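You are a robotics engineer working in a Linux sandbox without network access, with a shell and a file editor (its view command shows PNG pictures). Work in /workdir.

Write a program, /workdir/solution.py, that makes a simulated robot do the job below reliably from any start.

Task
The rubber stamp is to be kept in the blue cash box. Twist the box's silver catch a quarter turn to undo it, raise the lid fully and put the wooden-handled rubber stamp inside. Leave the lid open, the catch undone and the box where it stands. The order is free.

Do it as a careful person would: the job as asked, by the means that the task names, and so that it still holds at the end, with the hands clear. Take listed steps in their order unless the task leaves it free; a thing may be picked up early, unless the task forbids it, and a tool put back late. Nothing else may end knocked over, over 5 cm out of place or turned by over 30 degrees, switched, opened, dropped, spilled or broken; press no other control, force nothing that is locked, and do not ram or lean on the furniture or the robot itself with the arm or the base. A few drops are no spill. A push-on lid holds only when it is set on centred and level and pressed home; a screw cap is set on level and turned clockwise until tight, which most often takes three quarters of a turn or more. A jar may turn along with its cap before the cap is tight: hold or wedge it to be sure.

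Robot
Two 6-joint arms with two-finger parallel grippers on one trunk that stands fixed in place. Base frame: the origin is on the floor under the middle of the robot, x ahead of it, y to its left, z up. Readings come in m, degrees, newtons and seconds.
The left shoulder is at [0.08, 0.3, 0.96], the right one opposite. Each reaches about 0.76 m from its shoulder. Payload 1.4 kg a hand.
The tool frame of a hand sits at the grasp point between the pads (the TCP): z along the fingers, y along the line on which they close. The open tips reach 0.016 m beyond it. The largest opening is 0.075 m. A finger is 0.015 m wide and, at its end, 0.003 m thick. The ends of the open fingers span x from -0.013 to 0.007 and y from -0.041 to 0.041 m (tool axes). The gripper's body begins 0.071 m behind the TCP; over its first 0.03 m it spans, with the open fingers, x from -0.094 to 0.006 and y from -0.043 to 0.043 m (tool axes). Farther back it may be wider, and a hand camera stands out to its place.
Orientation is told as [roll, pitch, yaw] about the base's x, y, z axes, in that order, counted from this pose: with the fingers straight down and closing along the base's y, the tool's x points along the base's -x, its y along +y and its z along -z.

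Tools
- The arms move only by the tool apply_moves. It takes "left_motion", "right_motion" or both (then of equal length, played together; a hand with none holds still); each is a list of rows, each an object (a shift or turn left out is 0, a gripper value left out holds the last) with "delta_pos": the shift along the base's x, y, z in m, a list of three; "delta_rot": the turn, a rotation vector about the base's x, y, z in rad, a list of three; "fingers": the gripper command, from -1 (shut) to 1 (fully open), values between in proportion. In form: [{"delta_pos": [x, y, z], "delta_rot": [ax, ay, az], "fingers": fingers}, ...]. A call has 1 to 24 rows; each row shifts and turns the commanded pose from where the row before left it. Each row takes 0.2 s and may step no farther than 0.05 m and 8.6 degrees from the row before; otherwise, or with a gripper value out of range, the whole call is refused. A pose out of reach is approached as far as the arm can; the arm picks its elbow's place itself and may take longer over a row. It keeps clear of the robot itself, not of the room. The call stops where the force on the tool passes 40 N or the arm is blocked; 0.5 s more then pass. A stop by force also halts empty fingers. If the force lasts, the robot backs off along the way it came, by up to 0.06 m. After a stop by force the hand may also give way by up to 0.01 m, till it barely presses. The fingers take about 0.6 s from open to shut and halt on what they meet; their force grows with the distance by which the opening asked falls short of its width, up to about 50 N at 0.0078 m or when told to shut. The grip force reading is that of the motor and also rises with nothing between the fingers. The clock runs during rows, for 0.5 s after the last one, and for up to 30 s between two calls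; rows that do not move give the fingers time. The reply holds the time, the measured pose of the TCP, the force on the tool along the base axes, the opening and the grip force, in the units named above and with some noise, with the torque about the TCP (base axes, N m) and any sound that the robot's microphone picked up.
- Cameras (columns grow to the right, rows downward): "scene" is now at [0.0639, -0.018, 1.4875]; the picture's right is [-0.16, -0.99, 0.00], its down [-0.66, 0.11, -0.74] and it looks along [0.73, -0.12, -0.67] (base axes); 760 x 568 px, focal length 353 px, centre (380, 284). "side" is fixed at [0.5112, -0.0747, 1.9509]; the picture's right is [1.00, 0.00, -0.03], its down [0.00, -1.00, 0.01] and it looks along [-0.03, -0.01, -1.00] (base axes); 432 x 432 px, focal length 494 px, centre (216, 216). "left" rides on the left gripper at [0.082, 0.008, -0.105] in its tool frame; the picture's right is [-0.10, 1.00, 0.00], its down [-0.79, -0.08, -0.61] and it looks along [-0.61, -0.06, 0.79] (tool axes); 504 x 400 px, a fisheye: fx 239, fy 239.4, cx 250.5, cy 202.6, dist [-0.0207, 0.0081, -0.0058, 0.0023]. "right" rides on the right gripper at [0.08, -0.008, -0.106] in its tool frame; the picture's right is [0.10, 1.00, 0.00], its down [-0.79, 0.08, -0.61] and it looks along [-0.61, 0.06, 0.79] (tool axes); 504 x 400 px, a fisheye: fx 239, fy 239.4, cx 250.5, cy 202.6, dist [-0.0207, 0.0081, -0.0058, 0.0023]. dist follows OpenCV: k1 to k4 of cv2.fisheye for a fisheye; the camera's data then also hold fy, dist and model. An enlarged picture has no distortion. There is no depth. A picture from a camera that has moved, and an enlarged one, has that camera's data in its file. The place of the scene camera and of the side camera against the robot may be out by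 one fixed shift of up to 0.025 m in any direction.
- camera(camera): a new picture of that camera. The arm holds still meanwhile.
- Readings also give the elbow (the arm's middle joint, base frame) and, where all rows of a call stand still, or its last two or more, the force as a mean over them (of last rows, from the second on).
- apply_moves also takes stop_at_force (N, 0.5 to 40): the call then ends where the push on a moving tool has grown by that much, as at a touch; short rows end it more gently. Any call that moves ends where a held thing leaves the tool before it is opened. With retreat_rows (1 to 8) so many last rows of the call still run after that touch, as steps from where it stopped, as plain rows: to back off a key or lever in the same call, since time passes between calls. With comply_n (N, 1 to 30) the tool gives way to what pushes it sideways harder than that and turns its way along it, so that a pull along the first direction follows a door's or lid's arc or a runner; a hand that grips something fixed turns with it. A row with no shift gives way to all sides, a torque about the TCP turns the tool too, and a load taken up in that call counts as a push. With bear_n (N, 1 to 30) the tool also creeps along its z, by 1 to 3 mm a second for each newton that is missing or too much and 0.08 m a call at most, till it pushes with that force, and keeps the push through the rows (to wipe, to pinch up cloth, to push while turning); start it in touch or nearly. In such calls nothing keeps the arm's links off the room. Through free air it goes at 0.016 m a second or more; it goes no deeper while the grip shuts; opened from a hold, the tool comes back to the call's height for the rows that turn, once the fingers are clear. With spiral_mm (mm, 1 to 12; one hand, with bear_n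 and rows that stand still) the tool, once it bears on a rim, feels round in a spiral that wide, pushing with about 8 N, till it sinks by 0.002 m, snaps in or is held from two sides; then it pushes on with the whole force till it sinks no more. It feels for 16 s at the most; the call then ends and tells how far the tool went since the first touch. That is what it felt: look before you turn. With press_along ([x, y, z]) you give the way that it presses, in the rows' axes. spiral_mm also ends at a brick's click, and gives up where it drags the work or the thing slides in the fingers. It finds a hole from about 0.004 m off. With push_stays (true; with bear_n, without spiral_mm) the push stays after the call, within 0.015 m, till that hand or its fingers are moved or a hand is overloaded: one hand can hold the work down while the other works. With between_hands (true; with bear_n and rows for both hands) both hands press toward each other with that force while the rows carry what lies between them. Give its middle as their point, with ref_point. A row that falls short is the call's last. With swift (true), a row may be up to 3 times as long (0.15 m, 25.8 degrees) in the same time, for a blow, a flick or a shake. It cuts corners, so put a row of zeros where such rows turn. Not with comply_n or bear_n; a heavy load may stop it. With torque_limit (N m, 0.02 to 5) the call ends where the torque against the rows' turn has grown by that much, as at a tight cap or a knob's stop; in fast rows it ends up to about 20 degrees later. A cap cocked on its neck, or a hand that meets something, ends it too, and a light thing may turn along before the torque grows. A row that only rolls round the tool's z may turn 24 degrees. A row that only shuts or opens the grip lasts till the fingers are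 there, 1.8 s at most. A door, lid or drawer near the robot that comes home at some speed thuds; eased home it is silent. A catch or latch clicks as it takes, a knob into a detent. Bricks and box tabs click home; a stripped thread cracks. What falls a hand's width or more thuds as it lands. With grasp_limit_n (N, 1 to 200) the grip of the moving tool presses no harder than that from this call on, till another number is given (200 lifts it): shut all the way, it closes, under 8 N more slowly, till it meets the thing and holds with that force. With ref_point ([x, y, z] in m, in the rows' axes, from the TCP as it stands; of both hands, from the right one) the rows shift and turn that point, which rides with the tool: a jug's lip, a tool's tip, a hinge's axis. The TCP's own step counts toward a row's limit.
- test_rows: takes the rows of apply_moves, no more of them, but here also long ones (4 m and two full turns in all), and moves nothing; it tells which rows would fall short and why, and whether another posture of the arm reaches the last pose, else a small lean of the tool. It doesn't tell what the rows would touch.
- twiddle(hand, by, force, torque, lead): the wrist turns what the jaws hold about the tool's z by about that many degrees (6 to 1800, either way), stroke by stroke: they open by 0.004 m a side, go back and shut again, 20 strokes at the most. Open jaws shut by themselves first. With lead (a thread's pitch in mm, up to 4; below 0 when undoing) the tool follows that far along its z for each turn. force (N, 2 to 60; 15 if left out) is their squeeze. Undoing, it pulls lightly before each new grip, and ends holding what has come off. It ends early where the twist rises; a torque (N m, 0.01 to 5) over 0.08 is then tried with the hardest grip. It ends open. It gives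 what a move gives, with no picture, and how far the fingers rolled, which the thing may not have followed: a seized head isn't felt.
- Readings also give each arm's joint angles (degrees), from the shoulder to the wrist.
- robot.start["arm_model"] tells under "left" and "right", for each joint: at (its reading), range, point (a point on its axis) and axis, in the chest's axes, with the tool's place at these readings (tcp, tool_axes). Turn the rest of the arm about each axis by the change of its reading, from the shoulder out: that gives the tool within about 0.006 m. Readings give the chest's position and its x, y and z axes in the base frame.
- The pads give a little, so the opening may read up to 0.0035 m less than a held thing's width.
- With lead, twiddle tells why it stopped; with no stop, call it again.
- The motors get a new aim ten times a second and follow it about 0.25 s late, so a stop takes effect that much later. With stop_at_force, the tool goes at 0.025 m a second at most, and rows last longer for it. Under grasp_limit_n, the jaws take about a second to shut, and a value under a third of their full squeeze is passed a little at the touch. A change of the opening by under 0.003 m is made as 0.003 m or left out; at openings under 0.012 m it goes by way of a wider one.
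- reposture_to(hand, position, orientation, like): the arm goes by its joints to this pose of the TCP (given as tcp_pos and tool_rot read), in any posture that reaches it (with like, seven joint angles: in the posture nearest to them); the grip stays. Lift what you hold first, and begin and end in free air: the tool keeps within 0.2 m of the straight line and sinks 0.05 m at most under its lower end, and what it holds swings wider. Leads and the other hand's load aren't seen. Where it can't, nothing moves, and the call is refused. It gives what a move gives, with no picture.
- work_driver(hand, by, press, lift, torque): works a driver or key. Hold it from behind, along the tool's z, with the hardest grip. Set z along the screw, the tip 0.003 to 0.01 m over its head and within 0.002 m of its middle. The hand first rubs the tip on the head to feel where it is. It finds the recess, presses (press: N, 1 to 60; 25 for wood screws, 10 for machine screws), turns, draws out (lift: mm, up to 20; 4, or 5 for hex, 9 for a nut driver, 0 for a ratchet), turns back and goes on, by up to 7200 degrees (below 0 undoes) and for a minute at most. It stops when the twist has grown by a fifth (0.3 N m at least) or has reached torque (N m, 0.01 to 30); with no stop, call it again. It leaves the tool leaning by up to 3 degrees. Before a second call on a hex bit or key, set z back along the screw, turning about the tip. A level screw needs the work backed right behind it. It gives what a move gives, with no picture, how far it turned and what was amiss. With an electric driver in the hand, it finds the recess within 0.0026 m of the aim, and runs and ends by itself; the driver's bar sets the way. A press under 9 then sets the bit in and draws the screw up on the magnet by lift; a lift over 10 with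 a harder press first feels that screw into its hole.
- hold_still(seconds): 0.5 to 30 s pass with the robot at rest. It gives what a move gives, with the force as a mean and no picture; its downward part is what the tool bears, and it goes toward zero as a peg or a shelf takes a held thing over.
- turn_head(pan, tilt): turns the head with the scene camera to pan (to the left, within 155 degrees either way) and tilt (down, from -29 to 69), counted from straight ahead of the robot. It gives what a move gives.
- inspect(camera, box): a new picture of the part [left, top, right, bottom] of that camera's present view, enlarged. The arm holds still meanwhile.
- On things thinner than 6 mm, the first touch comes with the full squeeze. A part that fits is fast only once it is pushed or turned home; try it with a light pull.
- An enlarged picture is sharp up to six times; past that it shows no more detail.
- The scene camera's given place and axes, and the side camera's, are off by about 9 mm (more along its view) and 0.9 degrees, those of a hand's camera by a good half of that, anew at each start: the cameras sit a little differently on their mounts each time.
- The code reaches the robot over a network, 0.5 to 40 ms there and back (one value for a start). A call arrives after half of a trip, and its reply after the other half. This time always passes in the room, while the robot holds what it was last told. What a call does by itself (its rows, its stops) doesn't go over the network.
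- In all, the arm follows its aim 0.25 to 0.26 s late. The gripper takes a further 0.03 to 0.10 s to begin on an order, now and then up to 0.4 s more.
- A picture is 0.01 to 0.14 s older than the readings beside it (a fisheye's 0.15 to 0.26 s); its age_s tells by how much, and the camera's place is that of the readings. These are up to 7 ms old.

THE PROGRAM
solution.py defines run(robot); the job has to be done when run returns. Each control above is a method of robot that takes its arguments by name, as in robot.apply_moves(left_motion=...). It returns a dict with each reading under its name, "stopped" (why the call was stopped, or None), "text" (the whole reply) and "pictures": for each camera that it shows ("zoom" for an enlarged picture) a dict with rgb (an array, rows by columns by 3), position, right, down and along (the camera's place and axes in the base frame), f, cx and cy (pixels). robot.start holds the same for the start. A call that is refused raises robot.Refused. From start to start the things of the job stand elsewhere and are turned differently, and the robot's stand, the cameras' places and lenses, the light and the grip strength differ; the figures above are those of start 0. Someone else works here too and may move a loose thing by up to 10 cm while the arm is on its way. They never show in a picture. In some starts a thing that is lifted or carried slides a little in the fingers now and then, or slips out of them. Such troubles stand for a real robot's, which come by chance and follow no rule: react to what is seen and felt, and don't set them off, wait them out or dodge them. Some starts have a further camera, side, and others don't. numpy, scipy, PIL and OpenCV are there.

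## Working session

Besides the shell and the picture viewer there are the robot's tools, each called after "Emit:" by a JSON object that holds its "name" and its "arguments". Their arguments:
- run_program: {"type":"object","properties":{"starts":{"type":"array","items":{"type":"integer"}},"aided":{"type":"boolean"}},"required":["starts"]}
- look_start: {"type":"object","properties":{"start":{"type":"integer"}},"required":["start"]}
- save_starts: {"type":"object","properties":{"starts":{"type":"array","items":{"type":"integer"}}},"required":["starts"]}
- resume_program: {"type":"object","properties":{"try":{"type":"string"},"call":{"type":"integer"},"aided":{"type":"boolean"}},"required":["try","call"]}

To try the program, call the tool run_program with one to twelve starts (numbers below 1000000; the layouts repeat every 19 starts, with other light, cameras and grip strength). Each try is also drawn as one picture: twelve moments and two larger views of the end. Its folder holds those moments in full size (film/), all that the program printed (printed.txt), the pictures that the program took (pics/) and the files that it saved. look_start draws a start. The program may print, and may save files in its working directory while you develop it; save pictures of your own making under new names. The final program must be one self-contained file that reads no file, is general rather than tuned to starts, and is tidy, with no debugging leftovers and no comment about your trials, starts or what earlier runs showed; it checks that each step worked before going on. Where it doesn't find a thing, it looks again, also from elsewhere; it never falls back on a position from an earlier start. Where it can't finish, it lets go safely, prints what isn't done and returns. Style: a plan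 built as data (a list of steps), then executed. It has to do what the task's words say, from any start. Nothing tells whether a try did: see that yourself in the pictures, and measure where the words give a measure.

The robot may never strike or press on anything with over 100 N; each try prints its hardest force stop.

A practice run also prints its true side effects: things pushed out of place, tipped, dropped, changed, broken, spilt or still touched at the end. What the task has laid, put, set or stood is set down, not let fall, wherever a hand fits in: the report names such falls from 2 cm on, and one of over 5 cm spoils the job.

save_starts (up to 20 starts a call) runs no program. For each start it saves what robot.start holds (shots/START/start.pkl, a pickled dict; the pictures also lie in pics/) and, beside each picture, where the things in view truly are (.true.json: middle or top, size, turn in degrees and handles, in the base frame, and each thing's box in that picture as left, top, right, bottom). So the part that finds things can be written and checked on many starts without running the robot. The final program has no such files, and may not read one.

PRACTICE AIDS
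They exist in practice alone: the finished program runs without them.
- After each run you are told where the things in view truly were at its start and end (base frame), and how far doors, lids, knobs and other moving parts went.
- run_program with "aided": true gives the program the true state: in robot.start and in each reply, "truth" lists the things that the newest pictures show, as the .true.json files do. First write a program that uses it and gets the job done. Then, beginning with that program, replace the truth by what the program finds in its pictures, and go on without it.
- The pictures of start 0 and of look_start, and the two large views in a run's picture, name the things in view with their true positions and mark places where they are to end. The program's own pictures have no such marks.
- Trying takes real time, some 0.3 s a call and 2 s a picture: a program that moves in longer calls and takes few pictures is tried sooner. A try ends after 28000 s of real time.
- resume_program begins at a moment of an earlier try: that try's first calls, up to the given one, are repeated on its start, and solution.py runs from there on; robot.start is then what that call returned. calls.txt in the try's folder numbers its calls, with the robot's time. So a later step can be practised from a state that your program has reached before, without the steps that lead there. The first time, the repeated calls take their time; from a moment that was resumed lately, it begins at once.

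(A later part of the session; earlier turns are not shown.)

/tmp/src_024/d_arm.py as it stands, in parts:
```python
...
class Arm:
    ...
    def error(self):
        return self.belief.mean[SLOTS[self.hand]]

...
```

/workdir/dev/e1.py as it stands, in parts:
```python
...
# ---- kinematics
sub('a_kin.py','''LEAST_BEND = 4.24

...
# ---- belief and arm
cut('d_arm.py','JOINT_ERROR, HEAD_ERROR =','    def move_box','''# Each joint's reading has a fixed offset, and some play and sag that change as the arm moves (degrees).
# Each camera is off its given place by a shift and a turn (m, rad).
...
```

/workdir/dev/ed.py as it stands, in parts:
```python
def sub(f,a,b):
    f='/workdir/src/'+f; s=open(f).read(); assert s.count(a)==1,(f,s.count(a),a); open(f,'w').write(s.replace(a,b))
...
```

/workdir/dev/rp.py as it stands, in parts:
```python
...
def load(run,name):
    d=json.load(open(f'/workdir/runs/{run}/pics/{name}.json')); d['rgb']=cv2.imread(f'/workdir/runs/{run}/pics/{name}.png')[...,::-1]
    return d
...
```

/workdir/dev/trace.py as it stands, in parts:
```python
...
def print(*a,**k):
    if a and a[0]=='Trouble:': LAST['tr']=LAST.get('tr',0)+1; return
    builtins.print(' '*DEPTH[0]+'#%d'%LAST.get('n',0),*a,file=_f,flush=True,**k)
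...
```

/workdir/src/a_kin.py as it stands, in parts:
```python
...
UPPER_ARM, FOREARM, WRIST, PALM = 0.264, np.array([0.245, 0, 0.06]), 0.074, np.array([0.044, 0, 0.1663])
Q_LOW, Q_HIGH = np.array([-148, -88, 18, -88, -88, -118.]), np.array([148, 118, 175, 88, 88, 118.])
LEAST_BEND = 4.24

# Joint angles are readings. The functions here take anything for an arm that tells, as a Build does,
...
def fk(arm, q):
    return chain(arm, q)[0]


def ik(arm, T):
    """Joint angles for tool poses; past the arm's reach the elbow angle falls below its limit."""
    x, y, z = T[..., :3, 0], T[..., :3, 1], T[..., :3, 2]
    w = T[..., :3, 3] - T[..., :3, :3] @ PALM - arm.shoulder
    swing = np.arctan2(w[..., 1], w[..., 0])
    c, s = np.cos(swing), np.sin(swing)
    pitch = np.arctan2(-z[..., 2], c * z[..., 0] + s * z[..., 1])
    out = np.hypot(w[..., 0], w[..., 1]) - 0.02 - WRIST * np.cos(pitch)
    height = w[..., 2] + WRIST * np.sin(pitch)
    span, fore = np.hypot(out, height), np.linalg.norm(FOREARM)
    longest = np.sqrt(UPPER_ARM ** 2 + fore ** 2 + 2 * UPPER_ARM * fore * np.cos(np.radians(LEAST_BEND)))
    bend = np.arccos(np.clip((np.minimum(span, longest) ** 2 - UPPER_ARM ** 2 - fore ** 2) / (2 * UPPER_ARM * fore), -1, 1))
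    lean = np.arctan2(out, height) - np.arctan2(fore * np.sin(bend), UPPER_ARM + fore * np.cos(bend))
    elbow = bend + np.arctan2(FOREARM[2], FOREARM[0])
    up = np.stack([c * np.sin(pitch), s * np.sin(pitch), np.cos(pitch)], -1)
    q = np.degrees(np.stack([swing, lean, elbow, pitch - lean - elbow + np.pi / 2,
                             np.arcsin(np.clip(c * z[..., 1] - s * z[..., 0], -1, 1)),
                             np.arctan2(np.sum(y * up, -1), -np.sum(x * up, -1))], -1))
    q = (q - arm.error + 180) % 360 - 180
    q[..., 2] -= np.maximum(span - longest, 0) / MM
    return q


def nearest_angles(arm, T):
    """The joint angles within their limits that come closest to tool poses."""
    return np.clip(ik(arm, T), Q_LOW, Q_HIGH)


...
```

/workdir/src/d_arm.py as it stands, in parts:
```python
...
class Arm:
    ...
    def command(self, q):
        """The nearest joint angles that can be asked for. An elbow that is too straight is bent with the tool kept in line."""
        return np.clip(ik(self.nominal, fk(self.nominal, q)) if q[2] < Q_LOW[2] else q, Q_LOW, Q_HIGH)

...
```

```bash
cd /workdir; sed -n 314,432p src/f_job.py; cat dev/trace.py; cat dev/res.sh; cat dev/build.sh; cat dev/ed.py
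```

```text
            self.touch_box([0.002, 0.002, 0.7])
            felt_level = self.roll_wing(arm, plan, top)
        finally:
            arm.slide([plan.path(self.box, wing_top(CATCH_UNDONE) + way) for way in (0, 0.014 * Z, 2 * OVER_THE_WING)])
        self.see_catch(arm, near)
        if felt_level and self.catch > 65:
            self.catch = CATCH_UNDONE

    def roll_wing(self, arm, plan, top):
        """Presses on the wing and drags it over. True if the finger ends where the level wing would bear it."""
        def press(point, along, down):
            arm.slide([plan.path(self.box, point)], [self.box[:3, :3] @ (along * Y - down * Z)], plan.pad)
            return apply(inv(self.box) @ arm.tool, plan.pad)

        press(top, 0, 2)
        press(top, 0, 8)
        for ahead, along in ((3, 2), (7, 3.5), (11, 5), (15, 6)):
            _, y, z = press(top + ahead * MM * Y, along, 8)
            if y > 0.016 or z < CATCH_PIVOT[2] + 0.002:
                break
        return -0.007 < press(wing_top(CATCH_UNDONE), 1, 8)[2] - wing_top(CATCH_UNDONE)[2] < 0.001

    def catch_is_undone(self):
        return self.catch is not None and self.catch > CATCH_UNDONE - 8

    # ------------------------------------------------------------ the lid

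    def raise_lid(self):
        """Pinches the tab and leads the lid round to its stop."""
        if not self.box_is_back() and plan_lid(self.arms, self.home, self.around()).score > COMFORTABLE:
            self.put_box_back()
        plan = self.make_room(plan_lid, lambda: self.nearest_place(plan_lid, start=self.box), 'the lid')
        arm = self.take_arm(plan.arm, plan.opening)
        self.survey_box(arm, ik(arm, plan.path(self.box, 0, OFF_THE_TAB)))
        self.go(arm, ik(arm, plan.path(self.box, 0, 1.4 * OFF_THE_TAB)))
        self.see_box(arm)
        try:
            arm.creep(plan.path(self.box, 0, 0.7 * OFF_THE_TAB), 3)
            self.see_box(arm)
            for share in (0.3, 0):
                arm.creep(plan.path(self.box, 0, share * OFF_THE_TAB), 4)
            self.touch_box([0.004, 0.004, 1.5])
            arm.grip(0, 14)
            self.follow_lid(arm, plan)
        finally:
            arm.grip(plan.opening)
            back = -0.04 * arm.tool[:3, 2] * (self.lid > 45)
            arm.slide([pose(p=share * back) @ plan.path(self.box, self.lid, share * OFF_THE_TAB) for share in (0, 0.6, 1.2)])
            self.lid = LID_OPEN if self.lid > 80 else 0
        self.find_box()

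    def follow_lid(self, arm, plan):
        box, thickness = self.box, plan.opening - 0.021
        angles = np.arange(0, LID_OPEN - 1, 4.)
        angles = angles[np.cumprod(joint_room(ik(arm, plan.path(box, angles))) > 0) > 0]
        for stretch in np.array_split(angles, 6):
            if not thickness - 0.0055 < arm.opening < plan.opening - 0.006:
                raise Trouble('the tab is not between the fingers')
            lifts = box[:3, :3] @ rot(Y, stretch) @ Z * (2.5 * np.cos(np.radians(stretch + 12)))[:, None]
            arm.slide(plan.path(box, stretch), lifts, plan.pad)
            self.lid = stretch[-1]
            if self.lid < 90 and np.linalg.norm((arm.tool - plan.path(box, self.lid))[:3, 3]) > 0.03:
                arm.slide(plan.path(box, angles[angles < self.lid][::-1]))
                self.lid = 0
                raise Trouble('the lid does not follow')

    def lid_is_up(self):
        return self.lid == LID_OPEN

    # ------------------------------------------------------------ seeing the stamp

    def over_box(self, points, cuboid=TRAY):
        return np.all(np.abs(apply(inv(self.box), points)[..., :2]) < cuboid[1, :2], -1)

    def ground(self, point):
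        """The height of what a thing at this point would rest on."""
        return TABLE_Z + self.over_box(point) * (FLOOR_OF_TRAY if self.lid else SHUT_BOX[1, 2])

    @property
    def knob(self):
        return apply(self.stamp, KNOB)

    def stamp_finder(self, view, camera, point):
        view.hide_before(apply(inv(camera), point), [(inv(camera) @ frame, part) for frame, part in hollow_box(self.box, self.lid)])
        return StampFinder(view, np.linalg.norm(point - camera[:3, 3]))

    @staticmethod
    def fit_rests(finder, camera, point, span):
        """The best of the ways the stamp can rest near a point of the ground, as a score and a pose."""
        fits = []
        for rest in RESTS:
            def place(P):
                return stand(point[0] + P[..., 0], point[1] + P[..., 1], P[..., 2], point[2]) @ rest

            upright = rest is RESTS[0]
            P, score = finder.fit(lambda P: inv(camera) @ place(P), np.array([span, span, 90 if upright else 180]))
            fits.append((score - 0.06 * (not upright), place(P)))
        return max(fits, key=lambda fit: fit[0])

    def stamp_guesses(self, view, camera, reach):
        """Up to three likely poses of the stamp in a wide picture."""
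        finder, guesses = StampFinder(view, reach), []
        for ray in view.rays(finder.hints()) @ camera[:3, :3].T:
            for level in (self.ground(self.box[:3, 3]), TABLE_Z):
                point = camera[:3, 3] + ray * (level + 0.028 - camera[2, 3]) / min(ray[2], -0.05) - 0.028 * Z
                if len(guesses) < 8 and self.ground(point) == level and 0.45 < point[0] < 0.88 and abs(point[1]) < 0.55:
                    guesses.append(self.fit_rests(finder, camera, point, 0.04))
        return [stamp for score, stamp in sorted(guesses, key=lambda guess: -guess[0])[:3] if score > 0.2]

    def refit_stamp(self, view, camera, guess):
        middle = apply(guess, 0.03 * Z)
        return self.fit_rests(self.stamp_finder(view, camera, middle), camera, np.r_[middle[:2], self.ground(middle)], 0.045)

    def look_with_hand(self, arm, points):
        self.take_arm(arm, FULL_OPENING)
        near = nearest_angles(arm, pose(tool_axes(bearing(arm, points.mean(0)), 30, 0), points.mean(0) + [-0.1, 0, 0.15]))
        self.go(arm, viewpoint(arm, near, points, self.obstacles(arm), self.clear_sight(points)))

    def confirm_stamp(self, guess):


# ---- development tracing
import builtins, time, pickle, traceback
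np.set_printoptions(precision=1,suppress=True,linewidth=200,floatmode='fixed')
_f=open("log.txt","w"); TR={}; LAST={}; DEPTH=[0]; JOB=[]
def print(*a,**k):
    if a and a[0]=='Trouble:': LAST['tr']=LAST.get('tr',0)+1; return
    builtins.print(' '*DEPTH[0]+'#%d'%LAST.get('n',0),*a,file=_f,flush=True,**k)
class Abort(BaseException): pass
T0=time.time(); MAXTR=4
class Spy:
    def __init__(s,r): s.r=r; s.start=r.start; s.Refused=r.Refused; s.note(r.start); LAST['n']=0
    def note(s,r):
        TR.update({t['name']:t for t in r.get('truth',[])})
        for l in r.get('text','').split('\n'):
            if any(w in l for w in ('sound','heard','microphone','out of reach')) and r is not s.start: print('TEXT',l[:150])
    def __getattr__(s,n):
        def f(**k):
            if time.time()-T0>DOG_SECONDS-200 or LAST.get('tr',0)>MAXTR: raise Abort()
            LAST['n']+=1; r=getattr(s.r,n)(**k); s.note(r)
            if r.get('stopped'): print('STOPPED',r['stopped'][:70])
            return r
        return f
def tbox():
    b=TR['cash box']; d=np.array(TR['cash box lid']['pivot'])-TR['cash box catch']['pivot']
    return stand(*b['centre'][:2],np.degrees(np.arctan2(d[1],d[0])),0.9)
def tstate():
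    if 'cash box catch' not in TR or 'cash box' not in TR: return ''
    st=TR.get('rubber stamp',{})
    return 'T[c%.0f l%.0f box %s %.0f st %s t%s]'%(TR['cash box catch']['now'],TR['cash box lid']['now'],TR['cash box']['centre'][:2],TR['cash box']['yaw'],st.get('centre'),st.get('tilt'))
def wrap(cls,name,info=None):
    f=getattr(cls,name)
    def g(s,*a,**k):
        t=time.time(); DEPTH[0]+=1
        try: r=f(s,*a,**k)
        except Trouble as e:
            DEPTH[0]-=1
            if not getattr(e,'told',0): print(name,'!',e); e.told=1
            raise
        DEPTH[0]-=1; txt=info(s,r,*a) if info else tstate()
        if txt or not info: print(name,txt,'%.0fs'%(time.time()-t) if time.time()-t>8 else '')
        return r
    setattr(cls,name,g)
for n in ('recover','find_box'): wrap(Job,n,lambda s,r:'')
for n in ('swivel','undo_catch','raise_lid','follow_lid','relay_stamp','clear_the_way','put_stamp_inside'): wrap(Job,n)
wrap(Job,'pick_stamp',lambda s,r,p:'%s score %.1f lean %s op %.1f %s'%(p.arm.hand,p.score,p.pad,s.holder.opening*1e3,tstate()))
wrap(Job,'spot_box',lambda s,r:'%s %s %.1f lid %.0f'%(r,s.box[:2,3]*1e3,yaw_of(s.box),s.lid))
wrap(Job,'find_stamp',lambda s,r:'%s up %.1f'%(s.knob*1e3,s.stamp[2,2]))
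wrap(Job,'see_catch',lambda s,r,*a:'%s %s'%(s.catch,tstate()))
wrap(Job,'see_stamp',lambda s,r,a,sh:'%.2f %s %s'%(LAST['fit'],s.knob*1e3,TR.get('rubber stamp',{}).get('centre')))
wrap(Job,'check_grip',lambda s,r,*a:'%.2f knob %s up %.2f op %.1f'%(LAST['fit'],apply(s.held,KNOB)*1e3,(s.holder.tool@s.held)[2,2],s.holder.opening*1e3))
wrap(Job,'nearest_place',lambda s,r,*a:'%.0f %s'%(yaw_of(inv(s.home)@r),(r-s.home)[:2,3]*1e3))
wrap(Job,'refit_stamp',lambda s,r,*a:'%.2f %s up %.1f'%(r[0],apply(r[1],KNOB)*1e3,r[1][2,2]))
_fit=StampFinder.fit
def fit(s,*a,**k):
    r=_fit(s,*a,**k); LAST['fit']=r[1]; return r
StampFinder.fit=fit
_fe=fit_edges
def fit_edges(*a):
    r=_fe(*a); LAST['share']=r[2]; return r
_sb=Job.see_box
def see_box(s,arm,view=None):
    before=apply(inv(s.box)@arm.tool,TIP_Z*Z); r=_sb(s,arm,view); after=apply(inv(s.box)@arm.tool,TIP_Z*Z)
    print('see_box',arm.hand[0],r,'%.2f'%LAST['share'],'tip',after*1e3,'moved',(after-before)*1e3); return r
Job.see_box=see_box
_cr=Arm.creep
def creep(s,tool,*a):
    _cr(s,tool,*a); e=(s.tool-tool)[:3,3]*1e3
    if np.linalg.norm(e)>3: print('creep off',e,'q3 %.0f'%s.q[2])
Arm.creep=creep
_run=run
def run(robot):
    try: _run(Spy(robot))
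    except Abort: print('ABORT')
    except Exception: print(traceback.format_exc()); raise
    print('END',tstate(),'%.0fs cpu %.0fs'%(time.time()-T0,time.process_time()))
_sl=Arm.slide
def slide(s,tools,forces=None,pad=TIP_Z*Z,pace=1.5):
    _sl(s,tools,forces,pad,pace)
    if forces is not None and JOB:
        B=inv(JOB[0].box); print('press',apply(B@tools[-1],pad)*1e3,'off',(apply(B@s.tool,pad)-apply(B@tools[-1],pad))*1e3,'c%.0f l%.0f'%(TR['cash box catch']['now'],TR['cash box lid']['now']) if 'cash box catch' in TR else '', TR.get('cash box',{}).get('centre',[0,0])[:2])
Arm.slide=slide
_ji=Job.__init__
def ji(s,r): _ji(s,r); JOB.append(s)
Job.__init__=ji
wrap(Job,'measure_box',lambda s,r:'%s %.1f %s'%(s.box[:2,3]*1e3,yaw_of(s.box),[a.error for a in s.arms]))
wrap(Job,'make_room',lambda s,r,*a:'%s %.1f %s %.0f'%(a[2],r.score,r.arm.hand,r.opening*1e3))
wrap(Job,'tell_front',lambda s,r,*a:'%.1f yaw %.0f'%(s.front_votes,yaw_of(s.box)))
_gr=Arm.grip
def grip(s,o,n=200):
    _gr(s,o,n)
    if n!=200: print('grip %.1f'%(s.opening*1e3))
Arm.grip=grip
_dr=drive
def drive(paths,pace=6.5):
    def lead(tag):
        for a,p in paths.items():
            d=difference(fk(a.nominal,a.command(p[-1])),a.read_pose)
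            if np.linalg.norm(d[:3])>0.045 or tag: print('lead',tag,a.hand[0],'%.0f mm %.0f deg'%(np.linalg.norm(d[:3])*1e3,np.degrees(np.linalg.norm(d[3:]))),a.command(p[-1])-a.q)
    try: _dr(paths,pace)
    except Trouble: lead('STOP'); raise
    lead('')
    if len(paths)==2 and pace<2 and 'cash box' in TR:
        print('both',*[apply(inv(tbox())@a.tool,TIP_Z*Z)*1e3 for a in paths],TR['cash box']['centre'][:2],TR['cash box']['yaw'])
_ca=catch_angle; CA=[]
def catch_angle(v,M):
    CA.append((v.rgb.astype(np.uint8),v.focal,v.centre,v.hidden>0,M,TR.get('cash box catch',{}).get('now'))); pickle.dump(CA,open('ca.pkl','wb')); return _ca(v,M)
#!/bin/bash
cat /workdir/runs/$1/log.txt | sed 's/  */ /g; s/\[ /[/g' | cut -c1-${2:-170}
#!/bin/bash
# build.sh seconds test.py  -> dev build with watchdog
cd /workdir/src; (echo "DOG_SECONDS=$1"; cat ../dev/dog.py; cat [a-y]_*.py; cat ../dev/$2) > ../solution.py
def sub(f,a,b):
    f='/workdir/src/'+f; s=open(f).read(); assert s.count(a)==1,(f,s.count(a),a); open(f,'w').write(s.replace(a,b))
def cut(f,a,z,b):
    """replace from the start of a up to (not including) z"""
    f='/workdir/src/'+f; s=open(f).read(); assert s.count(a)==1,(f,s.count(a),a); i=s.index(a); j=s.index(z,i+1) if z else len(s); open(f,'w').write(s[:i]+b+s[j:])
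```

```bash
cd /workdir/dev; cat > e9.py <<'EOF'
from ed import *
sub('a_kin.py','LEAST_BEND = 4.24\n','STRAIGHT_ELBOW, STEADY_ELBOW = np.degrees(np.arctan2(FOREARM[2], FOREARM[0])), 26\n')
sub('a_kin.py','''def ik(arm, T):
    """Joint angles for tool poses; past the arm's reach the elbow angle falls below its limit."""''','''def ik(arm, T, least_elbow=Q_LOW[2]):
    """Joint angles for tool poses. Past the arm's reach the elbow angle falls below its least by a degree for each mm."""''')
sub('a_kin.py','''    longest = np.sqrt(UPPER_ARM ** 2 + fore ** 2 + 2 * UPPER_ARM * fore * np.cos(np.radians(LEAST_BEND)))
''','''    least_bend = np.radians(least_elbow + arm.error[2] - STRAIGHT_ELBOW)
    longest = np.sqrt(UPPER_ARM ** 2 + fore ** 2 + 2 * UPPER_ARM * fore * np.cos(least_bend))
''')
sub('a_kin.py','elbow = bend + np.arctan2(FOREARM[2], FOREARM[0])','elbow = bend + np.radians(STRAIGHT_ELBOW)')
sub('a_kin.py','''    """The joint angles within their limits that come closest to tool poses."""
    return np.clip(ik(arm, T), Q_LOW, Q_HIGH)''','''    """The joint angles within their limits that come closest to a tool pose, with the elbow bent enough to hold still."""
    q = np.clip(ik(arm, T, STEADY_ELBOW), Q_LOW, Q_HIGH)
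    q[2] = max(q[2], STEADY_ELBOW)
    return q''')
sub('d_arm.py','return np.clip(ik(self.nominal, fk(self.nominal, q)) if q[2] < Q_LOW[2] else q, Q_LOW, Q_HIGH)','return nearest_angles(self.nominal, fk(self.nominal, q)) if q[2] < STEADY_ELBOW else np.clip(q, Q_LOW, Q_HIGH)')
EOF
python3 e9.py; grep -n "nearest_angles" ../src/*.py; ./build.sh 1500 trace.py; OMP_NUM_THREADS=1 timeout 300 python3 mock.py 6 | tail -5; tail -3 /tmp/log.txt
```

```text
../src/a_kin.py:140:def nearest_angles(arm, T):
../src/d_arm.py:88:    qs = [np.array([nearest_angles(arm.nominal, arm.aim) for arm in arms])]
../src/d_arm.py:149:        return nearest_angles(self.nominal, fk(self.nominal, q)) if q[2] < STEADY_ELBOW else np.clip(q, Q_LOW, Q_HIGH)
../src/d_arm.py:168:            q = nearest_angles(self, tool)
../src/d_arm.py:183:        goal, weights = nearest_angles(self, tool), np.repeat([1, 0.15], 3)
../src/f_job.py:429:        near = nearest_angles(arm, pose(tool_axes(bearing(arm, points.mean(0)), 30, 0), points.mean(0) + [-0.1, 0, 0.15]))
mock ok 6 49 calls 175 rows
 #65 see_catch ! the box is not where it was seen
 #65 ABORT
 #65 END T[c0 l-0 box [0.591, 0.09] 8 st [0.584, -0.161, 0.939] t0] 18s cpu 18s
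```

Emit:
{"name": "run_program", "arguments": {"starts": [42,38,10,13], "aided": true}}

```text
start 42: the program ran to its end; ended at 373 s after 229 calls; force stops 0; side effects: none; picture: runs/028_start42/film.png
truly, at the start (base frame, m): cash box catch middle [0.769, 0.175, 0.937], turned to 0.0 degrees (shut 0.0, open 90.0); cash box lid middle [0.706, 0.107, 0.976], turned to -0.0 degrees (shut 0.0, open 105.0); rubber stamp middle [0.591, -0.117, 0.939], turned -76.0 degrees; cash box middle [0.706, 0.102, 0.927], turned -129.0 degrees; stock card middle [0.57, 0.44, 0.9], turned -90.0 degrees; top side drawer unit drawer middle [0.712, 0.25, 0.773], slid to 0.0 (shut 0.0, open 0.475); microfibre cloth middle [0.701, -0.479, 0.903], its own corners [[0.531, -0.645, 0.903], [0.855, -0.647, 0.904], [0.863, -0.324, 0.903], [0.54, -0.322, 0.905]], 100% lying open; ink pad middle [0.76, 0.35, 0.908], turned 0.0 degrees; coin middle [0.78, -0.14, 0.901], turned 60.0 degrees; side cupboard door middle [0.515, -0.352, 0.485], turned to 0.0 degrees (shut 0.0, open 108.0); second side drawer unit drawer middle [0.712, 0.25, 0.619], slid to 0.0 (shut 0.0, open 0.475); coin middle [0.78, -0.1, 0.901], turned 30.0 degrees
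truly, at the end (base frame, m): cash box catch middle [0.773, 0.175, 0.927], turned to 90.0 degrees (shut 0.0, open 90.0); cash box lid middle [0.627, 0.001, 1.038], turned to 105.0 degrees (shut 0.0, open 105.0); rubber stamp middle [0.662, 0.124, 0.943], turned -103.0 degrees; cash box middle [0.708, 0.103, 0.927], turned -127.0 degrees; stock card middle [0.57, 0.44, 0.9], turned -90.0 degrees; microfibre cloth middle [0.701, -0.479, 0.903], its own corners [[0.531, -0.645, 0.903], [0.855, -0.647, 0.904], [0.863, -0.324, 0.903], [0.54, -0.322, 0.905]], 100% lying open
truly, parts that move: cash box catch turns from 0 (shut) to 90 (open) degrees: 0 at the start, 0 to 90 on the way, 90 at the end; cash box lid turns from 0 (shut) to 105 (open) degrees: -0 at the start, -0 to 105 on the way, 105 at the end; top side drawer unit drawer slides from 0 (shut) to 475 (open) mm: 0 at the start, 0 to 0 on the way, 0 at the end; side cupboard door turns from 0 (shut) to 108 (open) degrees: 0 at the start, 0 to 0 on the way, 0 at the end; second side drawer unit drawer slides from 0 (shut) to 475 (open) mm: 0 at the start, 0 to 0 on the way, 0 at the end; stapler arm turns from 0 (shut) to 9 (open) degrees: -0 at the start, -0 to -0 on the way, -0 at the end

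start 38: the program ran to its end; ended at 180 s after 146 calls; force stops 0; side effects: none; picture: runs/028_start38/film.png
truly, at the start (base frame, m): cash box catch middle [0.503, -0.074, 0.937], turned to 0.0 degrees (shut 0.0, open 90.0); cash box lid middle [0.577, -0.018, 0.976], turned to -0.0 degrees (shut 0.0, open 105.0); rubber stamp middle [0.68, -0.287, 0.939], turned -57.0 degrees; cash box middle [0.578, -0.013, 0.927], turned 40.0 degrees; stock card middle [0.57, 0.34, 0.9], turned -90.0 degrees; top side drawer unit drawer middle [0.712, 0.15, 0.773], slid to 0.0 (shut 0.0, open 0.475); ink pad middle [0.76, 0.25, 0.908], turned 0.0 degrees; coin middle [0.78, -0.24, 0.901], turned 60.0 degrees; coin middle [0.78, -0.2, 0.901], turned 30.0 degrees; coin middle [0.78, -0.16, 0.901], turned 0.0 degrees; microfibre cloth middle [0.701, -0.579, 0.903], its own corners [[0.531, -0.745, 0.903], [0.855, -0.747, 0.904], [0.863, -0.424, 0.903], [0.54, -0.422, 0.905]], 100% lying open; side cupboard door middle [0.515, -0.452, 0.485], turned to 0.0 degrees (shut 0.0, open 108.0); second side drawer unit drawer middle [0.712, 0.15, 0.619], slid to 0.0 (shut 0.0, open 0.475)
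truly, at the end (base frame, m): cash box catch middle [0.5, -0.069, 0.927], turned to 90.0 degrees (shut 0.0, open 90.0); cash box lid middle [0.68, 0.069, 1.038], turned to 105.0 degrees (shut 0.0, open 105.0); rubber stamp middle [0.58, -0.01, 0.943], turned -30.0 degrees; cash box middle [0.578, -0.012, 0.927], turned 40.0 degrees; stock card middle [0.57, 0.34, 0.9], turned -90.0 degrees; microfibre cloth middle [0.701, -0.579, 0.903], its own corners [[0.531, -0.745, 0.903], [0.855, -0.747, 0.904], [0.863, -0.424, 0.903], [0.54, -0.422, 0.905]], 100% lying open
truly, parts that move: cash box catch turns from 0 (shut) to 90 (open) degrees: 0 at the start, 0 to 90 on the way, 90 at the end; cash box lid turns from 0 (shut) to 105 (open) degrees: -0 at the start, -0 to 105 on the way, 105 at the end; top side drawer unit drawer slides from 0 (shut) to 475 (open) mm: 0 at the start, 0 to 0 on the way, 0 at the end; side cupboard door turns from 0 (shut) to 108 (open) degrees: 0 at the start, 0 to 0 on the way, 0 at the end; second side drawer unit drawer slides from 0 (shut) to 475 (open) mm: 0 at the start, 0 to 0 on the way, 0 at the end; stapler arm turns from 0 (shut) to 9 (open) degrees: -0 at the start, -0 to -0 on the way, -0 at the end

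start 10: the program ran to its end; ended at 499 s after 318 calls; force stops 0; side effects: stamp on the floor; stamp was dropped, not set down; rubber stamp was let fall 80 cm into its place; picture: runs/028_start10/film.png
truly, at the start (base frame, m): cash box catch middle [0.704, 0.13, 0.937], turned to 0.0 degrees (shut 0.0, open 90.0); cash box lid middle [0.672, 0.044, 0.976], turned to -0.0 degrees (shut 0.0, open 105.0); rubber stamp middle [0.704, -0.159, 0.939], turned 83.0 degrees; cash box middle [0.673, 0.039, 0.927], turned -107.0 degrees; stock card middle [0.62, 0.39, 0.9], turned -90.0 degrees; top side drawer unit drawer middle [0.762, 0.2, 0.773], slid to 0.0 (shut 0.0, open 0.475); ink pad middle [0.81, 0.3, 0.908], turned 0.0 degrees; microfibre cloth middle [0.751, -0.529, 0.903], its own corners [[0.581, -0.695, 0.903], [0.905, -0.697, 0.904], [0.913, -0.374, 0.903], [0.59, -0.372, 0.905]], 100% lying open; side cupboard door middle [0.565, -0.402, 0.485], turned to 0.0 degrees (shut 0.0, open 108.0); coin middle [0.83, -0.19, 0.901], turned 60.0 degrees
truly, at the end (base frame, m): cash box catch middle [0.706, 0.13, 0.935], turned to 21.0 degrees (shut 0.0, open 90.0); cash box lid middle [0.672, 0.044, 0.976], turned to -0.0 degrees (shut 0.0, open 105.0); rubber stamp middle [0.42, -0.203, 0.039], turned 86.0 degrees; cash box middle [0.673, 0.039, 0.927], turned -108.0 degrees; ink pad middle [0.81, 0.3, 0.908], turned 0.0 degrees; top side drawer unit drawer middle [0.762, 0.2, 0.773], slid to 0.0 (shut 0.0, open 0.475); stock card middle [0.62, 0.39, 0.9], turned -90.0 degrees; coin middle [0.83, -0.11, 0.901], turned 0.0 degrees; stapler arm middle [1.031, 0.28, 0.941], turned to -0.0 degrees (shut 0.0, open 9.0); coin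 middle [0.83, -0.15, 0.901], turned 30.0 degrees; stapler middle [1.03, 0.28, 0.916], turned 5.0 degrees; coin middle [0.83, -0.19, 0.901], turned 60.0 degrees; second side drawer unit drawer middle [0.762, 0.2, 0.619], slid to 0.0 (shut 0.0, open 0.475); tape dispenser middle [1.05, 0.41, 0.936], turned -90.0 degrees
truly, parts that move: cash box catch turns from 0 (shut) to 90 (open) degrees: 0 at the start, 0 to 21 on the way, 21 at the end; cash box lid turns from 0 (shut) to 105 (open) degrees: -0 at the start, -0 to -0 on the way, -0 at the end; top side drawer unit drawer slides from 0 (shut) to 475 (open) mm: 0 at the start, 0 to 0 on the way, 0 at the end; side cupboard door turns from 0 (shut) to 108 (open) degrees: 0 at the start, 0 to 0 on the way, 0 at the end; stapler arm turns from 0 (shut) to 9 (open) degrees: -0 at the start, -0 to -0 on the way, -0 at the end; second side drawer unit drawer slides from 0 (shut) to 475 (open) mm: 0 at the start, 0 to 0 on the way, 0 at the end

start 13: the program ran to its end; ended at 225 s after 161 calls; force stops 0; side effects: none; picture: runs/028_start13/film.png
truly, at the start (base frame, m): cash box catch middle [0.685, 0.117, 0.937], turned to 0.0 degrees (shut 0.0, open 90.0); cash box lid middle [0.669, 0.025, 0.976], turned to -0.0 degrees (shut 0.0, open 105.0); rubber stamp middle [0.709, -0.156, 0.939], turned 102.0 degrees; cash box middle [0.671, 0.021, 0.927], turned -97.0 degrees; stock card middle [0.57, 0.39, 0.9], turned -90.0 degrees; top side drawer unit drawer middle [0.712, 0.2, 0.773], slid to 0.0 (shut 0.0, open 0.475); ink pad middle [0.76, 0.3, 0.908], turned 0.0 degrees; microfibre cloth middle [0.701, -0.529, 0.903], its own corners [[0.531, -0.695, 0.903], [0.855,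 -0.697, 0.904], [0.863, -0.374, 0.903], [0.54, -0.372, 0.905]], 100% lying open; coin middle [0.78, -0.19, 0.901], turned 60.0 degrees; coin middle [0.78, -0.15, 0.901], turned 30.0 degrees; second side drawer unit drawer middle [0.712, 0.2, 0.619], slid to 0.0 (shut 0.0, open 0.475); coin middle [0.78, -0.11, 0.901], turned 0.0 degrees; side cupboard door middle [0.515, -0.402, 0.485], turned to 0.0 degrees (shut 0.0, open 108.0)
truly, at the end (base frame, m): cash box catch middle [0.688, 0.113, 0.927], turned to 90.0 degrees (shut 0.0, open 90.0); cash box lid middle [0.656, -0.111, 1.038], turned to 105.0 degrees (shut 0.0, open 105.0); rubber stamp middle [0.63, 0.02, 0.943], turned 95.0 degrees; cash box middle [0.671, 0.018, 0.927], turned -96.0 degrees; stock card middle [0.57, 0.39, 0.9], turned -90.0 degrees; microfibre cloth middle [0.701, -0.529, 0.903], its own corners [[0.531, -0.695, 0.903], [0.855, -0.697, 0.904], [0.863, -0.374, 0.903], [0.54, -0.372, 0.905]], 100% lying open; ink pad middle [0.76, 0.3, 0.908], turned 0.0 degrees
truly, parts that move: cash box catch turns from 0 (shut) to 90 (open) degrees: 0 at the start, 0 to 90 on the way, 90 at the end; cash box lid turns from 0 (shut) to 105 (open) degrees: -0 at the start, -0 to 105 on the way, 105 at the end; top side drawer unit drawer slides from 0 (shut) to 475 (open) mm: 0 at the start, 0 to 0 on the way, 0 at the end; second side drawer unit drawer slides from 0 (shut) to 475 (open) mm: 0 at the start, 0 to 0 on the way, 0 at the end; side cupboard door turns from 0 (shut) to 108 (open) degrees: 0 at the start, 0 to 0 on the way, 0 at the end; stapler arm turns from 0 (shut) to 9 (open) degrees: -0 at the start, -0 to -0 on the way, -0 at the end
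```

```bash
cd /workdir; ./dev/res.sh 028_start10 150 | head -150
```

```text
 #16 tell_front 5.1 yaw -108 
 #16 spot_box True [657.6 46.9] -107.7 lid 0 
 #19 see_box l True 0.96 tip [-274.6 -198.4 193.6] moved [-7.7 -32.6 26.1]
 #19 tell_front 16.0 yaw -108 
 #23 see_box r True 1.00 tip [410.9 -163.7 213.4] moved [6.7 -5.6 4.2]
 #23 tell_front 19.6 yaw -108 
#23 measure_box [675.6 37.9] -107.5 [array([0.5, 0.0, -0.3, -5.7, -2.6, 0.3]), array([0.0, -0.0, -0.1, -1.0, -0.5, -0.9])] 9s
 #25 refit_stamp 0.60 [701.4 -159.2 963.0] up 1.0 
#25 find_stamp [701.4 -159.2 963.0] up 1.0 
 #25 nearest_place -0 [0.0 0.0] 
 #25 make_room the stamp 13.9 right 60 
 #30 see_stamp 0.75 [705.2 -158.1 963.0] [0.704, -0.159, 0.939] 
 #34 see_stamp 0.77 [710.5 -157.1 963.0] [0.704, -0.159, 0.939] 
 #38 grip 29.3
 #41 check_grip 0.71 knob [-9.8 1.1 -2.1] up 1.00 op 29.3 
 #41 pick_stamp right score 13.9 lean [36.9 0.6] op 29.3 T[c0 l-0 box [0.673, 0.039] -107 st [0.672, -0.165, 0.98] t1] 31s
 #46 check_grip 0.67 knob [-12.9 -1.1 -3.0] up 0.97 op 29.3 
 #51 TEXT heard: thud, thud
 #55 see_stamp ! the stamp is not where it was seen
 #57 spot_box True [675.6 37.8] -107.5 lid 0 
 #59 refit_stamp 0.30 [802.7 -107.2 914.0] up -0.3 
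 #63 refit_stamp 0.20 [811.1 -139.9 914.9] up -0.0 
 #64 refit_stamp 0.18 [511.6 -437.0 914.9] up -0.0 
 #65 refit_stamp 0.18 [508.7 -271.9 914.9] up -0.0 
 #69 refit_stamp 0.29 [804.0 -105.5 914.0] up -0.3 
 #70 refit_stamp 0.21 [493.4 -67.2 914.0] up -0.3 
 #74 refit_stamp 0.16 [500.7 -281.2 914.0] up -0.3 
 #75 refit_stamp 0.22 [492.9 -64.1 914.0] up -0.3 
 #83 refit_stamp 0.15 [782.4 -154.2 914.9] up -0.0 
 #98 refit_stamp -0.04 [530.0 9.8 1043.0] up 1.0 
 #103 refit_stamp 0.24 [774.4 -75.3 914.9] up -0.0 
 #106 STOPPED stopped in row 18 (left hand): the arm was blocked; the commanded pose
 #106 lead STOP l 12 mm 3 deg [-0.3 -2.0 3.5 -4.0 -0.3 0.5]
 #106 find_stamp ! stopped in row 18 (left hand): the arm was blocked; the commanded pose is now the measured one
 #109 spot_box True [676.0 39.7] -107.5 lid 0 
 #111 refit_stamp 0.32 [803.2 -105.1 914.0] up -0.3 
 #112 refit_stamp 0.15 [460.0 369.4 963.0] up 1.0 
 #116 refit_stamp 0.18 [784.6 -133.6 914.9] up -0.0 
 #121 refit_stamp 0.25 [800.5 -104.8 914.0] up -0.3 
 #122 refit_stamp 0.24 [510.7 -492.2 914.9] up -0.0 
 #126 refit_stamp 0.29 [805.4 -100.9 914.0] up -0.3 
 #127 refit_stamp 0.18 [495.9 414.0 914.0] up -0.3 
 #128 refit_stamp 0.13 [512.9 -265.7 914.9] up -0.0 
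 #132 refit_stamp 0.31 [802.9 -105.0 914.0] up -0.3 
 #133 refit_stamp 0.15 [511.6 -247.2 914.9] up -0.0 
 #134 refit_stamp 0.19 [504.3 -497.9 914.0] up -0.3 
 #138 refit_stamp 0.26 [815.7 -63.0 914.0] up -0.3 
 #147 refit_stamp 0.10 [544.1 172.3 963.0] up 1.0 
 #156 refit_stamp 0.16 [501.8 -49.7 914.0] up -0.3 
 #164 refit_stamp 0.27 [770.0 -71.7 914.9] up -0.0 
 #168 refit_stamp 0.14 [776.0 -87.2 914.9] up -0.0 
 #177 refit_stamp 0.09 [818.7 69.0 914.0] up -0.3 
 #192 refit_stamp 0.16 [845.4 -239.7 914.9] up -0.0 
 #201 refit_stamp 0.19 [459.5 237.3 914.9] up -0.0 
 #205 find_stamp ! the stamp is not to be seen
 #207 spot_box True [676.3 41.1] -107.4 lid 0 
 #209 refit_stamp 0.30 [803.8 -103.6 914.0] up -0.3 
 #210 refit_stamp 0.19 [511.6 -491.9 914.0] up -0.3 
 #214 refit_stamp 0.25 [809.9 -77.5 914.0] up -0.3 
 #219 refit_stamp 0.26 [801.1 -103.4 914.0] up -0.3 
 #220 refit_stamp 0.22 [436.6 -141.6 963.0] up 1.0 
 #221 refit_stamp 0.22 [511.9 -489.7 914.9] up -0.0 
 #225 refit_stamp 0.29 [805.7 -99.3 914.0] up -0.3 
 #226 refit_stamp 0.18 [499.1 419.1 914.0] up -0.3 
 #227 refit_stamp 0.20 [513.4 -24.9 914.9] up -0.0 
 #231 refit_stamp 0.31 [803.6 -103.7 914.0] up -0.3 
 #232 refit_stamp 0.21 [493.8 -61.2 914.0] up -0.3 
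 #236 refit_stamp 0.18 [803.9 -73.4 914.0] up -0.3 
 #244 refit_stamp 0.17 [805.6 -83.1 914.0] up -0.3 
 #253 refit_stamp -0.12 [858.8 367.8 914.9] up -0.0 
 #263 refit_stamp 0.12 [902.3 19.4 914.9] up -0.0 
 #268 refit_stamp 0.15 [781.2 -76.1 963.0] up 1.0 
 #278 refit_stamp 0.14 [860.8 45.7 963.0] up 1.0 
 #297 find_stamp ! the stamp is not to be seen
 #299 spot_box True [677.8 41.8] -107.5 lid 0 
 #299 make_room the catch 7.8 left 75 
 #303 see_box l True 0.95 tip [-196.4 -94.2 114.0] moved [-5.5 -6.2 1.4]
 #304 see_catch 2.5 T[c0 l-0 box [0.673, 0.039] -107 st [0.42, -0.203, 0.039] t0] 
 #307 see_box l True 0.97 tip [-141.3 17.1 118.1] moved [-3.4 1.0 -5.8]
 #313 see_box l True 1.00 tip [-107.1 17.5 87.2] moved [-0.1 0.5 0.2]
 #316 press [-110.0 -1.5 42.1] off [-0.1 -0.6 -0.4] c2 l-0 [0.673, 0.039]
 #317 STOPPED stopped in row 3 (left hand): the arm was blocked (hand on something o
 #317 lead STOP l 70 mm 10 deg [-0.1 3.2 1.7 5.3 0.8 1.5]
#318 undo_catch ! stopped in row 3 (left hand): the arm was blocked (hand on something outside); the commanded pose is now the measured one
 #318 ABORT
 #318 END T[c21 l-0 box [0.673, 0.039] -108 st [0.42, -0.203, 0.039] t0] 736s cpu 93s
```

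View /workdir/runs/028_start10/film.png

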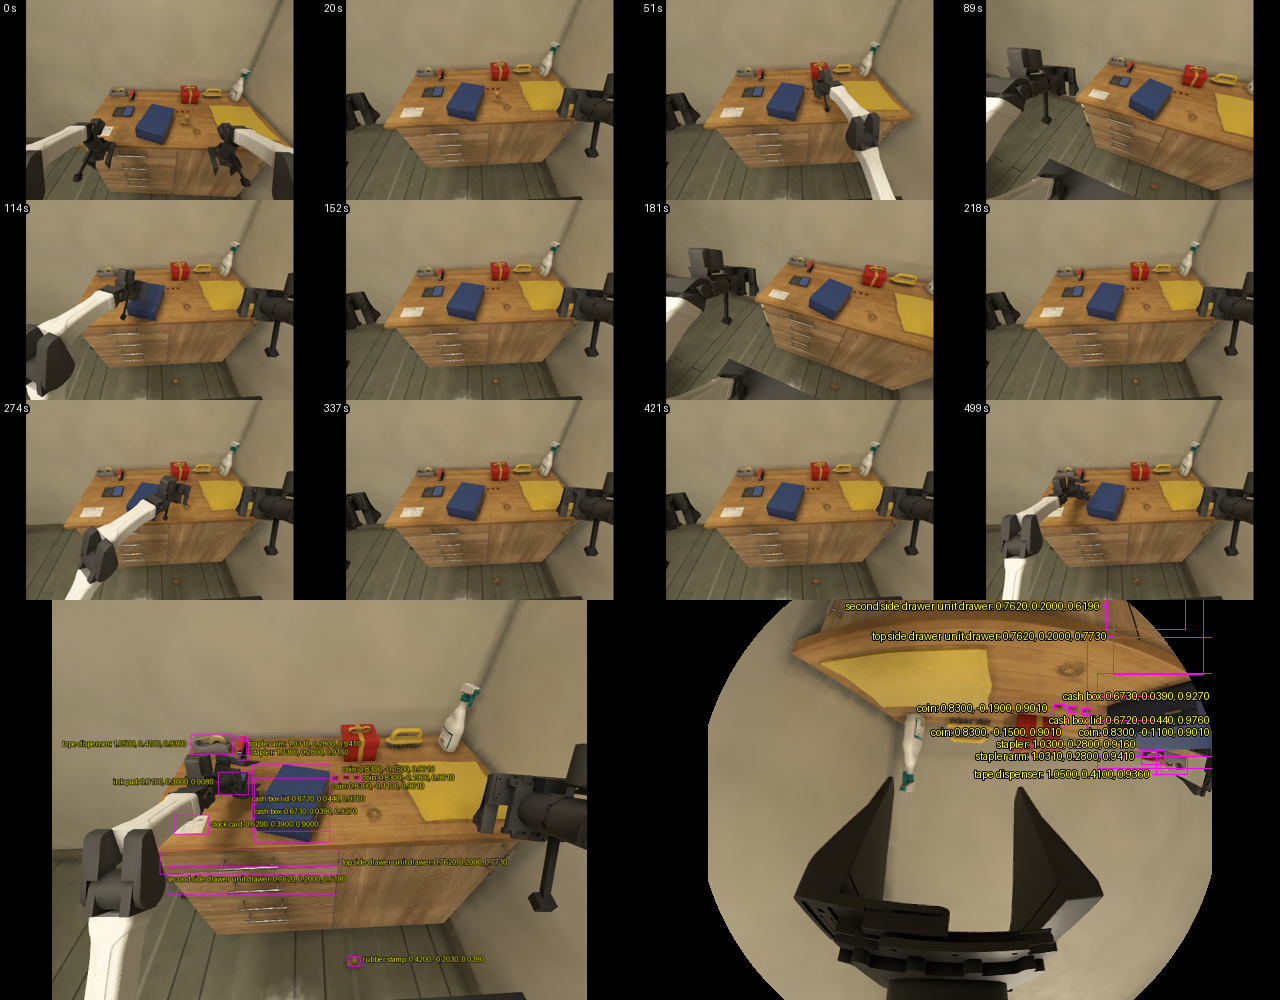

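```bash
cd /workdir; sed -n 40,56p runs/028_start10/calls.txt | cut -c1-200; grep -n "bare_table" -A32 src/c_view.py | head -60; grep -n "TABLE\|ROOM" src/b_shapes.py; python3 - <<'EOF'
import json,glob
for s in range(19):
    f=sorted(glob.glob('/workdir/shots/%d/**/*scene*.true.json'%s,recursive=True))
    d=json.load(open(f[0]))
    d=d if isinstance(d,list) else d.get('things',d)
    t={x['name']:x for x in d}
    print(s,[ (n[:8],t[n].get('centre',t[n].get('middle'))) for n in t if n in('top side drawer unit drawer','side cupboard door','ink pad','cash box','rubber stamp')])
EOF
```

```text
40 54.9 s hold_still
41 54.9 s camera
42 60.8 s apply_moves
43 63.6 s apply_moves
44 64.3 s apply_moves
45 65.4 s hold_still
46 65.4 s camera
47 66.7 s apply_moves
48 67.9 s apply_moves
49 68.6 s apply_moves
50 70.2 s apply_moves
51 71.3 s apply_moves
52 74.1 s apply_moves
53 77.3 s apply_moves
54 78.4 s hold_still
55 78.4 s camera
56 80.7 s apply_moves
235:def bare_table(view, camera):
236-    """Points of the table top, 1 cm apart, and for each its distance from anything that is not plain bare wood."""
237-    x, y = np.meshgrid(np.arange(0.36, 0.9, 0.002), np.arange(-0.55, 0.5, 0.002), indexing='ij')
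238-    points = np.stack([x, y, 0 * x + TABLE_Z], -1)
239-    pixels = view.project(apply(inv(camera), points))
240-    red, blue, light = (blur(view.at(image, pixels), 1) for image in (view.red, view.blue, view.light))
241-    wood = view.shows(pixels) & (red > 0.15) & (blue < -0.8)
242-    bare = wood & (np.abs(red - np.median(red[wood])) < 0.12) & (np.abs(blue - np.median(blue[wood])) < 0.45)
243-    _, labels, stats, _ = cv2.connectedComponentsWithStats((bare & (light - blur(light, 6) > -0.06)).astype(np.uint8), None, None, None, 4)
244-    top = np.isin(labels, [k for k in range(1, len(stats)) if stats[k, cv2.CC_STAT_HEIGHT] > 70])
245-    free = 0.002 * cv2.distanceTransform(np.pad(top, 1).astype(np.uint8), cv2.DIST_L2, 3)[1:-1, 1:-1]
246-    return points[::5, ::5].reshape(-1, 3), free[::5, ::5].ravel()
247-
248-
249-def find_fingertips(view):
250-    """The pixels of the two open fingertips, which stand dark against the room; None if unclear."""
251-    grey = view.rgb.mean(2)
252-    rows, columns = grey.shape
253-    room = np.median(grey[rows // 4:rows // 2, columns // 3:2 * columns // 3])
254-    tips = []
255-    for half in (slice(0, columns // 2), slice(columns // 2, columns)):
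256-        part = grey[:, half]
257-        finger = np.percentile(part[rows // 2:3 * rows // 4], 8)
258-        _, labels, stats, _ = cv2.connectedComponentsWithStats((part < (room + finger) / 2).astype(np.uint8))
259-        if finger > 0.7 * room or len(stats) < 2:
260-            return None
261-        v, u = np.nonzero(labels == 1 + np.argmax(stats[1:, cv2.CC_STAT_AREA]))
262-        if v.min() < rows // 6 or np.sum(v < v.min() + 20) > 550:
263-            return None
264-        tips.append([half.start + u[v < v.min() + 3].mean(), v.min()])
265-    return np.array(tips)
266-
267-
28:TABLE_Z, FLOOR_OF_TRAY = 0.9, 0.003
99:TABLE = [(pose(), block(*bounds)) for bounds in ((-300, 175, -410, 410, 0, 865), (-100, 100, -80, 80, 0, 1600),
101:ROOM = TABLE + [(pose(), block(640, 900, 70, 520, 0, 917)), (pose(), block(-500, 1100, -1000, -610, 0, 2000))]
0 [('rubber s', [0.68, -0.287, 0.939]), ('cash box', [0.578, -0.013, 0.927]), ('top side', [0.712, 0.15, 0.773]), ('ink pad', [0.76, 0.25, 0.908]), ('side cup', [0.515, -0.452, 0.485])]
1 [('rubber s', [0.699, -0.207, 0.939]), ('cash box', [0.691, 0.129, 0.927]), ('top side', [0.712, 0.25, 0.773]), ('ink pad', [0.76, 0.35, 0.908]), ('side cup', [0.515, -0.352, 0.485])]
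2 [('rubber s', [0.803, -0.102, 0.939]), ('cash box', [0.591, 0.061, 0.927]), ('top side', [0.712, 0.15, 0.773]), ('ink pad', [0.76, 0.25, 0.908]), ('side cup', [0.515, -0.452, 0.485])]
3 [('rubber s', [0.829, -0.23, 0.939]), ('cash box', [0.628, -0.097, 0.927]), ('ink pad', [0.76, 0.15, 0.908]), ('top side', [0.712, 0.05, 0.773])]
4 [('rubber s', [0.591, -0.117, 0.939]), ('cash box', [0.706, 0.102, 0.927]), ('top side', [0.712, 0.25, 0.773]), ('ink pad', [0.76, 0.35, 0.908]), ('side cup', [0.515, -0.352, 0.485])]
5 [('rubber s', [0.734, -0.177, 0.939]), ('cash box', [0.545, -0.032, 0.927]), ('top side', [0.712, 0.15, 0.773]), ('ink pad', [0.76, 0.25, 0.908]), ('side cup', [0.515, -0.452, 0.485])]
6 [('rubber s', [0.584, -0.161, 0.939]), ('cash box', [0.591, 0.09, 0.927]), ('top side', [0.712, 0.15, 0.773]), ('ink pad', [0.76, 0.25, 0.908]), ('side cup', [0.515, -0.452, 0.485])]
7 [('rubber s', [0.676, -0.27, 0.939]), ('cash box', [0.612, -0.03, 0.927]), ('top side', [0.712, 0.15, 0.773]), ('ink pad', [0.76, 0.25, 0.908]), ('side cup', [0.515, -0.452, 0.485])]
8 [('rubber s', [0.782, -0.091, 0.939]), ('cash box', [0.568, -0.049, 0.927]), ('top side', [0.712, 0.15, 0.773]), ('ink pad', [0.76, 0.25, 0.908]), ('side cup', [0.515, -0.452, 0.485])]
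9 [('rubber s', [0.708, -0.31, 0.939]), ('cash box', [0.586, -0.067, 0.927]), ('top side', [0.712, 0.15, 0.773]), ('ink pad', [0.76, 0.25, 0.908]), ('side cup', [0.515, -0.452, 0.485])]
10 [('rubber s', [0.704, -0.159, 0.939]), ('cash box', [0.673, 0.039, 0.927]), ('top side', [0.762, 0.2, 0.773]), ('ink pad', [0.81, 0.3, 0.908]), ('side cup', [0.565, -0.402, 0.485])]
11 [('rubber s', [0.765, -0.032, 0.939]), ('cash box', [0.548, 0.1, 0.927]), ('top side', [0.712, 0.2, 0.773]), ('ink pad', [0.76, 0.3, 0.908]), ('side cup', [0.515, -0.402, 0.485])]
12 [('rubber s', [0.624, -0.15, 0.939]), ('cash box', [0.591, 0.091, 0.927]), ('top side', [0.662, 0.3, 0.773]), ('ink pad', [0.71, 0.4, 0.908]), ('side cup', [0.465, -0.302, 0.485])]
13 [('rubber s', [0.709, -0.156, 0.939]), ('cash box', [0.671, 0.021, 0.927]), ('top side', [0.712, 0.2, 0.773]), ('ink pad', [0.76, 0.3, 0.908]), ('side cup', [0.515, -0.402, 0.485])]
14 [('rubber s', [0.66, -0.282, 0.939]), ('cash box', [0.559, 0.087, 0.927]), ('top side', [0.712, 0.15, 0.773]), ('ink pad', [0.76, 0.25, 0.908]), ('side cup', [0.515, -0.452, 0.485])]
15 [('rubber s', [0.656, -0.198, 0.939]), ('cash box', [0.68, -0.039, 0.927]), ('top side', [0.712, 0.15, 0.773]), ('ink pad', [0.76, 0.25, 0.908]), ('side cup', [0.515, -0.452, 0.485])]
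16 [('rubber s', [0.708, -0.176, 0.939]), ('cash box', [0.7, 0.135, 0.927]), ('top side', [0.712, 0.25, 0.773]), ('ink pad', [0.76, 0.35, 0.908]), ('side cup', [0.515, -0.352, 0.485])]
17 [('rubber s', [0.728, -0.186, 0.939]), ('cash box', [0.584, 0.088, 0.927]), ('top side', [0.712, 0.2, 0.773]), ('ink pad', [0.76, 0.3, 0.908]), ('side cup', [0.515, -0.402, 0.485])]
18 [('rubber s', [0.634, -0.344, 0.939]), ('cash box', [0.588, -0.135, 0.927]), ('ink pad', [0.76, 0.2, 0.908]), ('top side', [0.712, 0.1, 0.773])]
```

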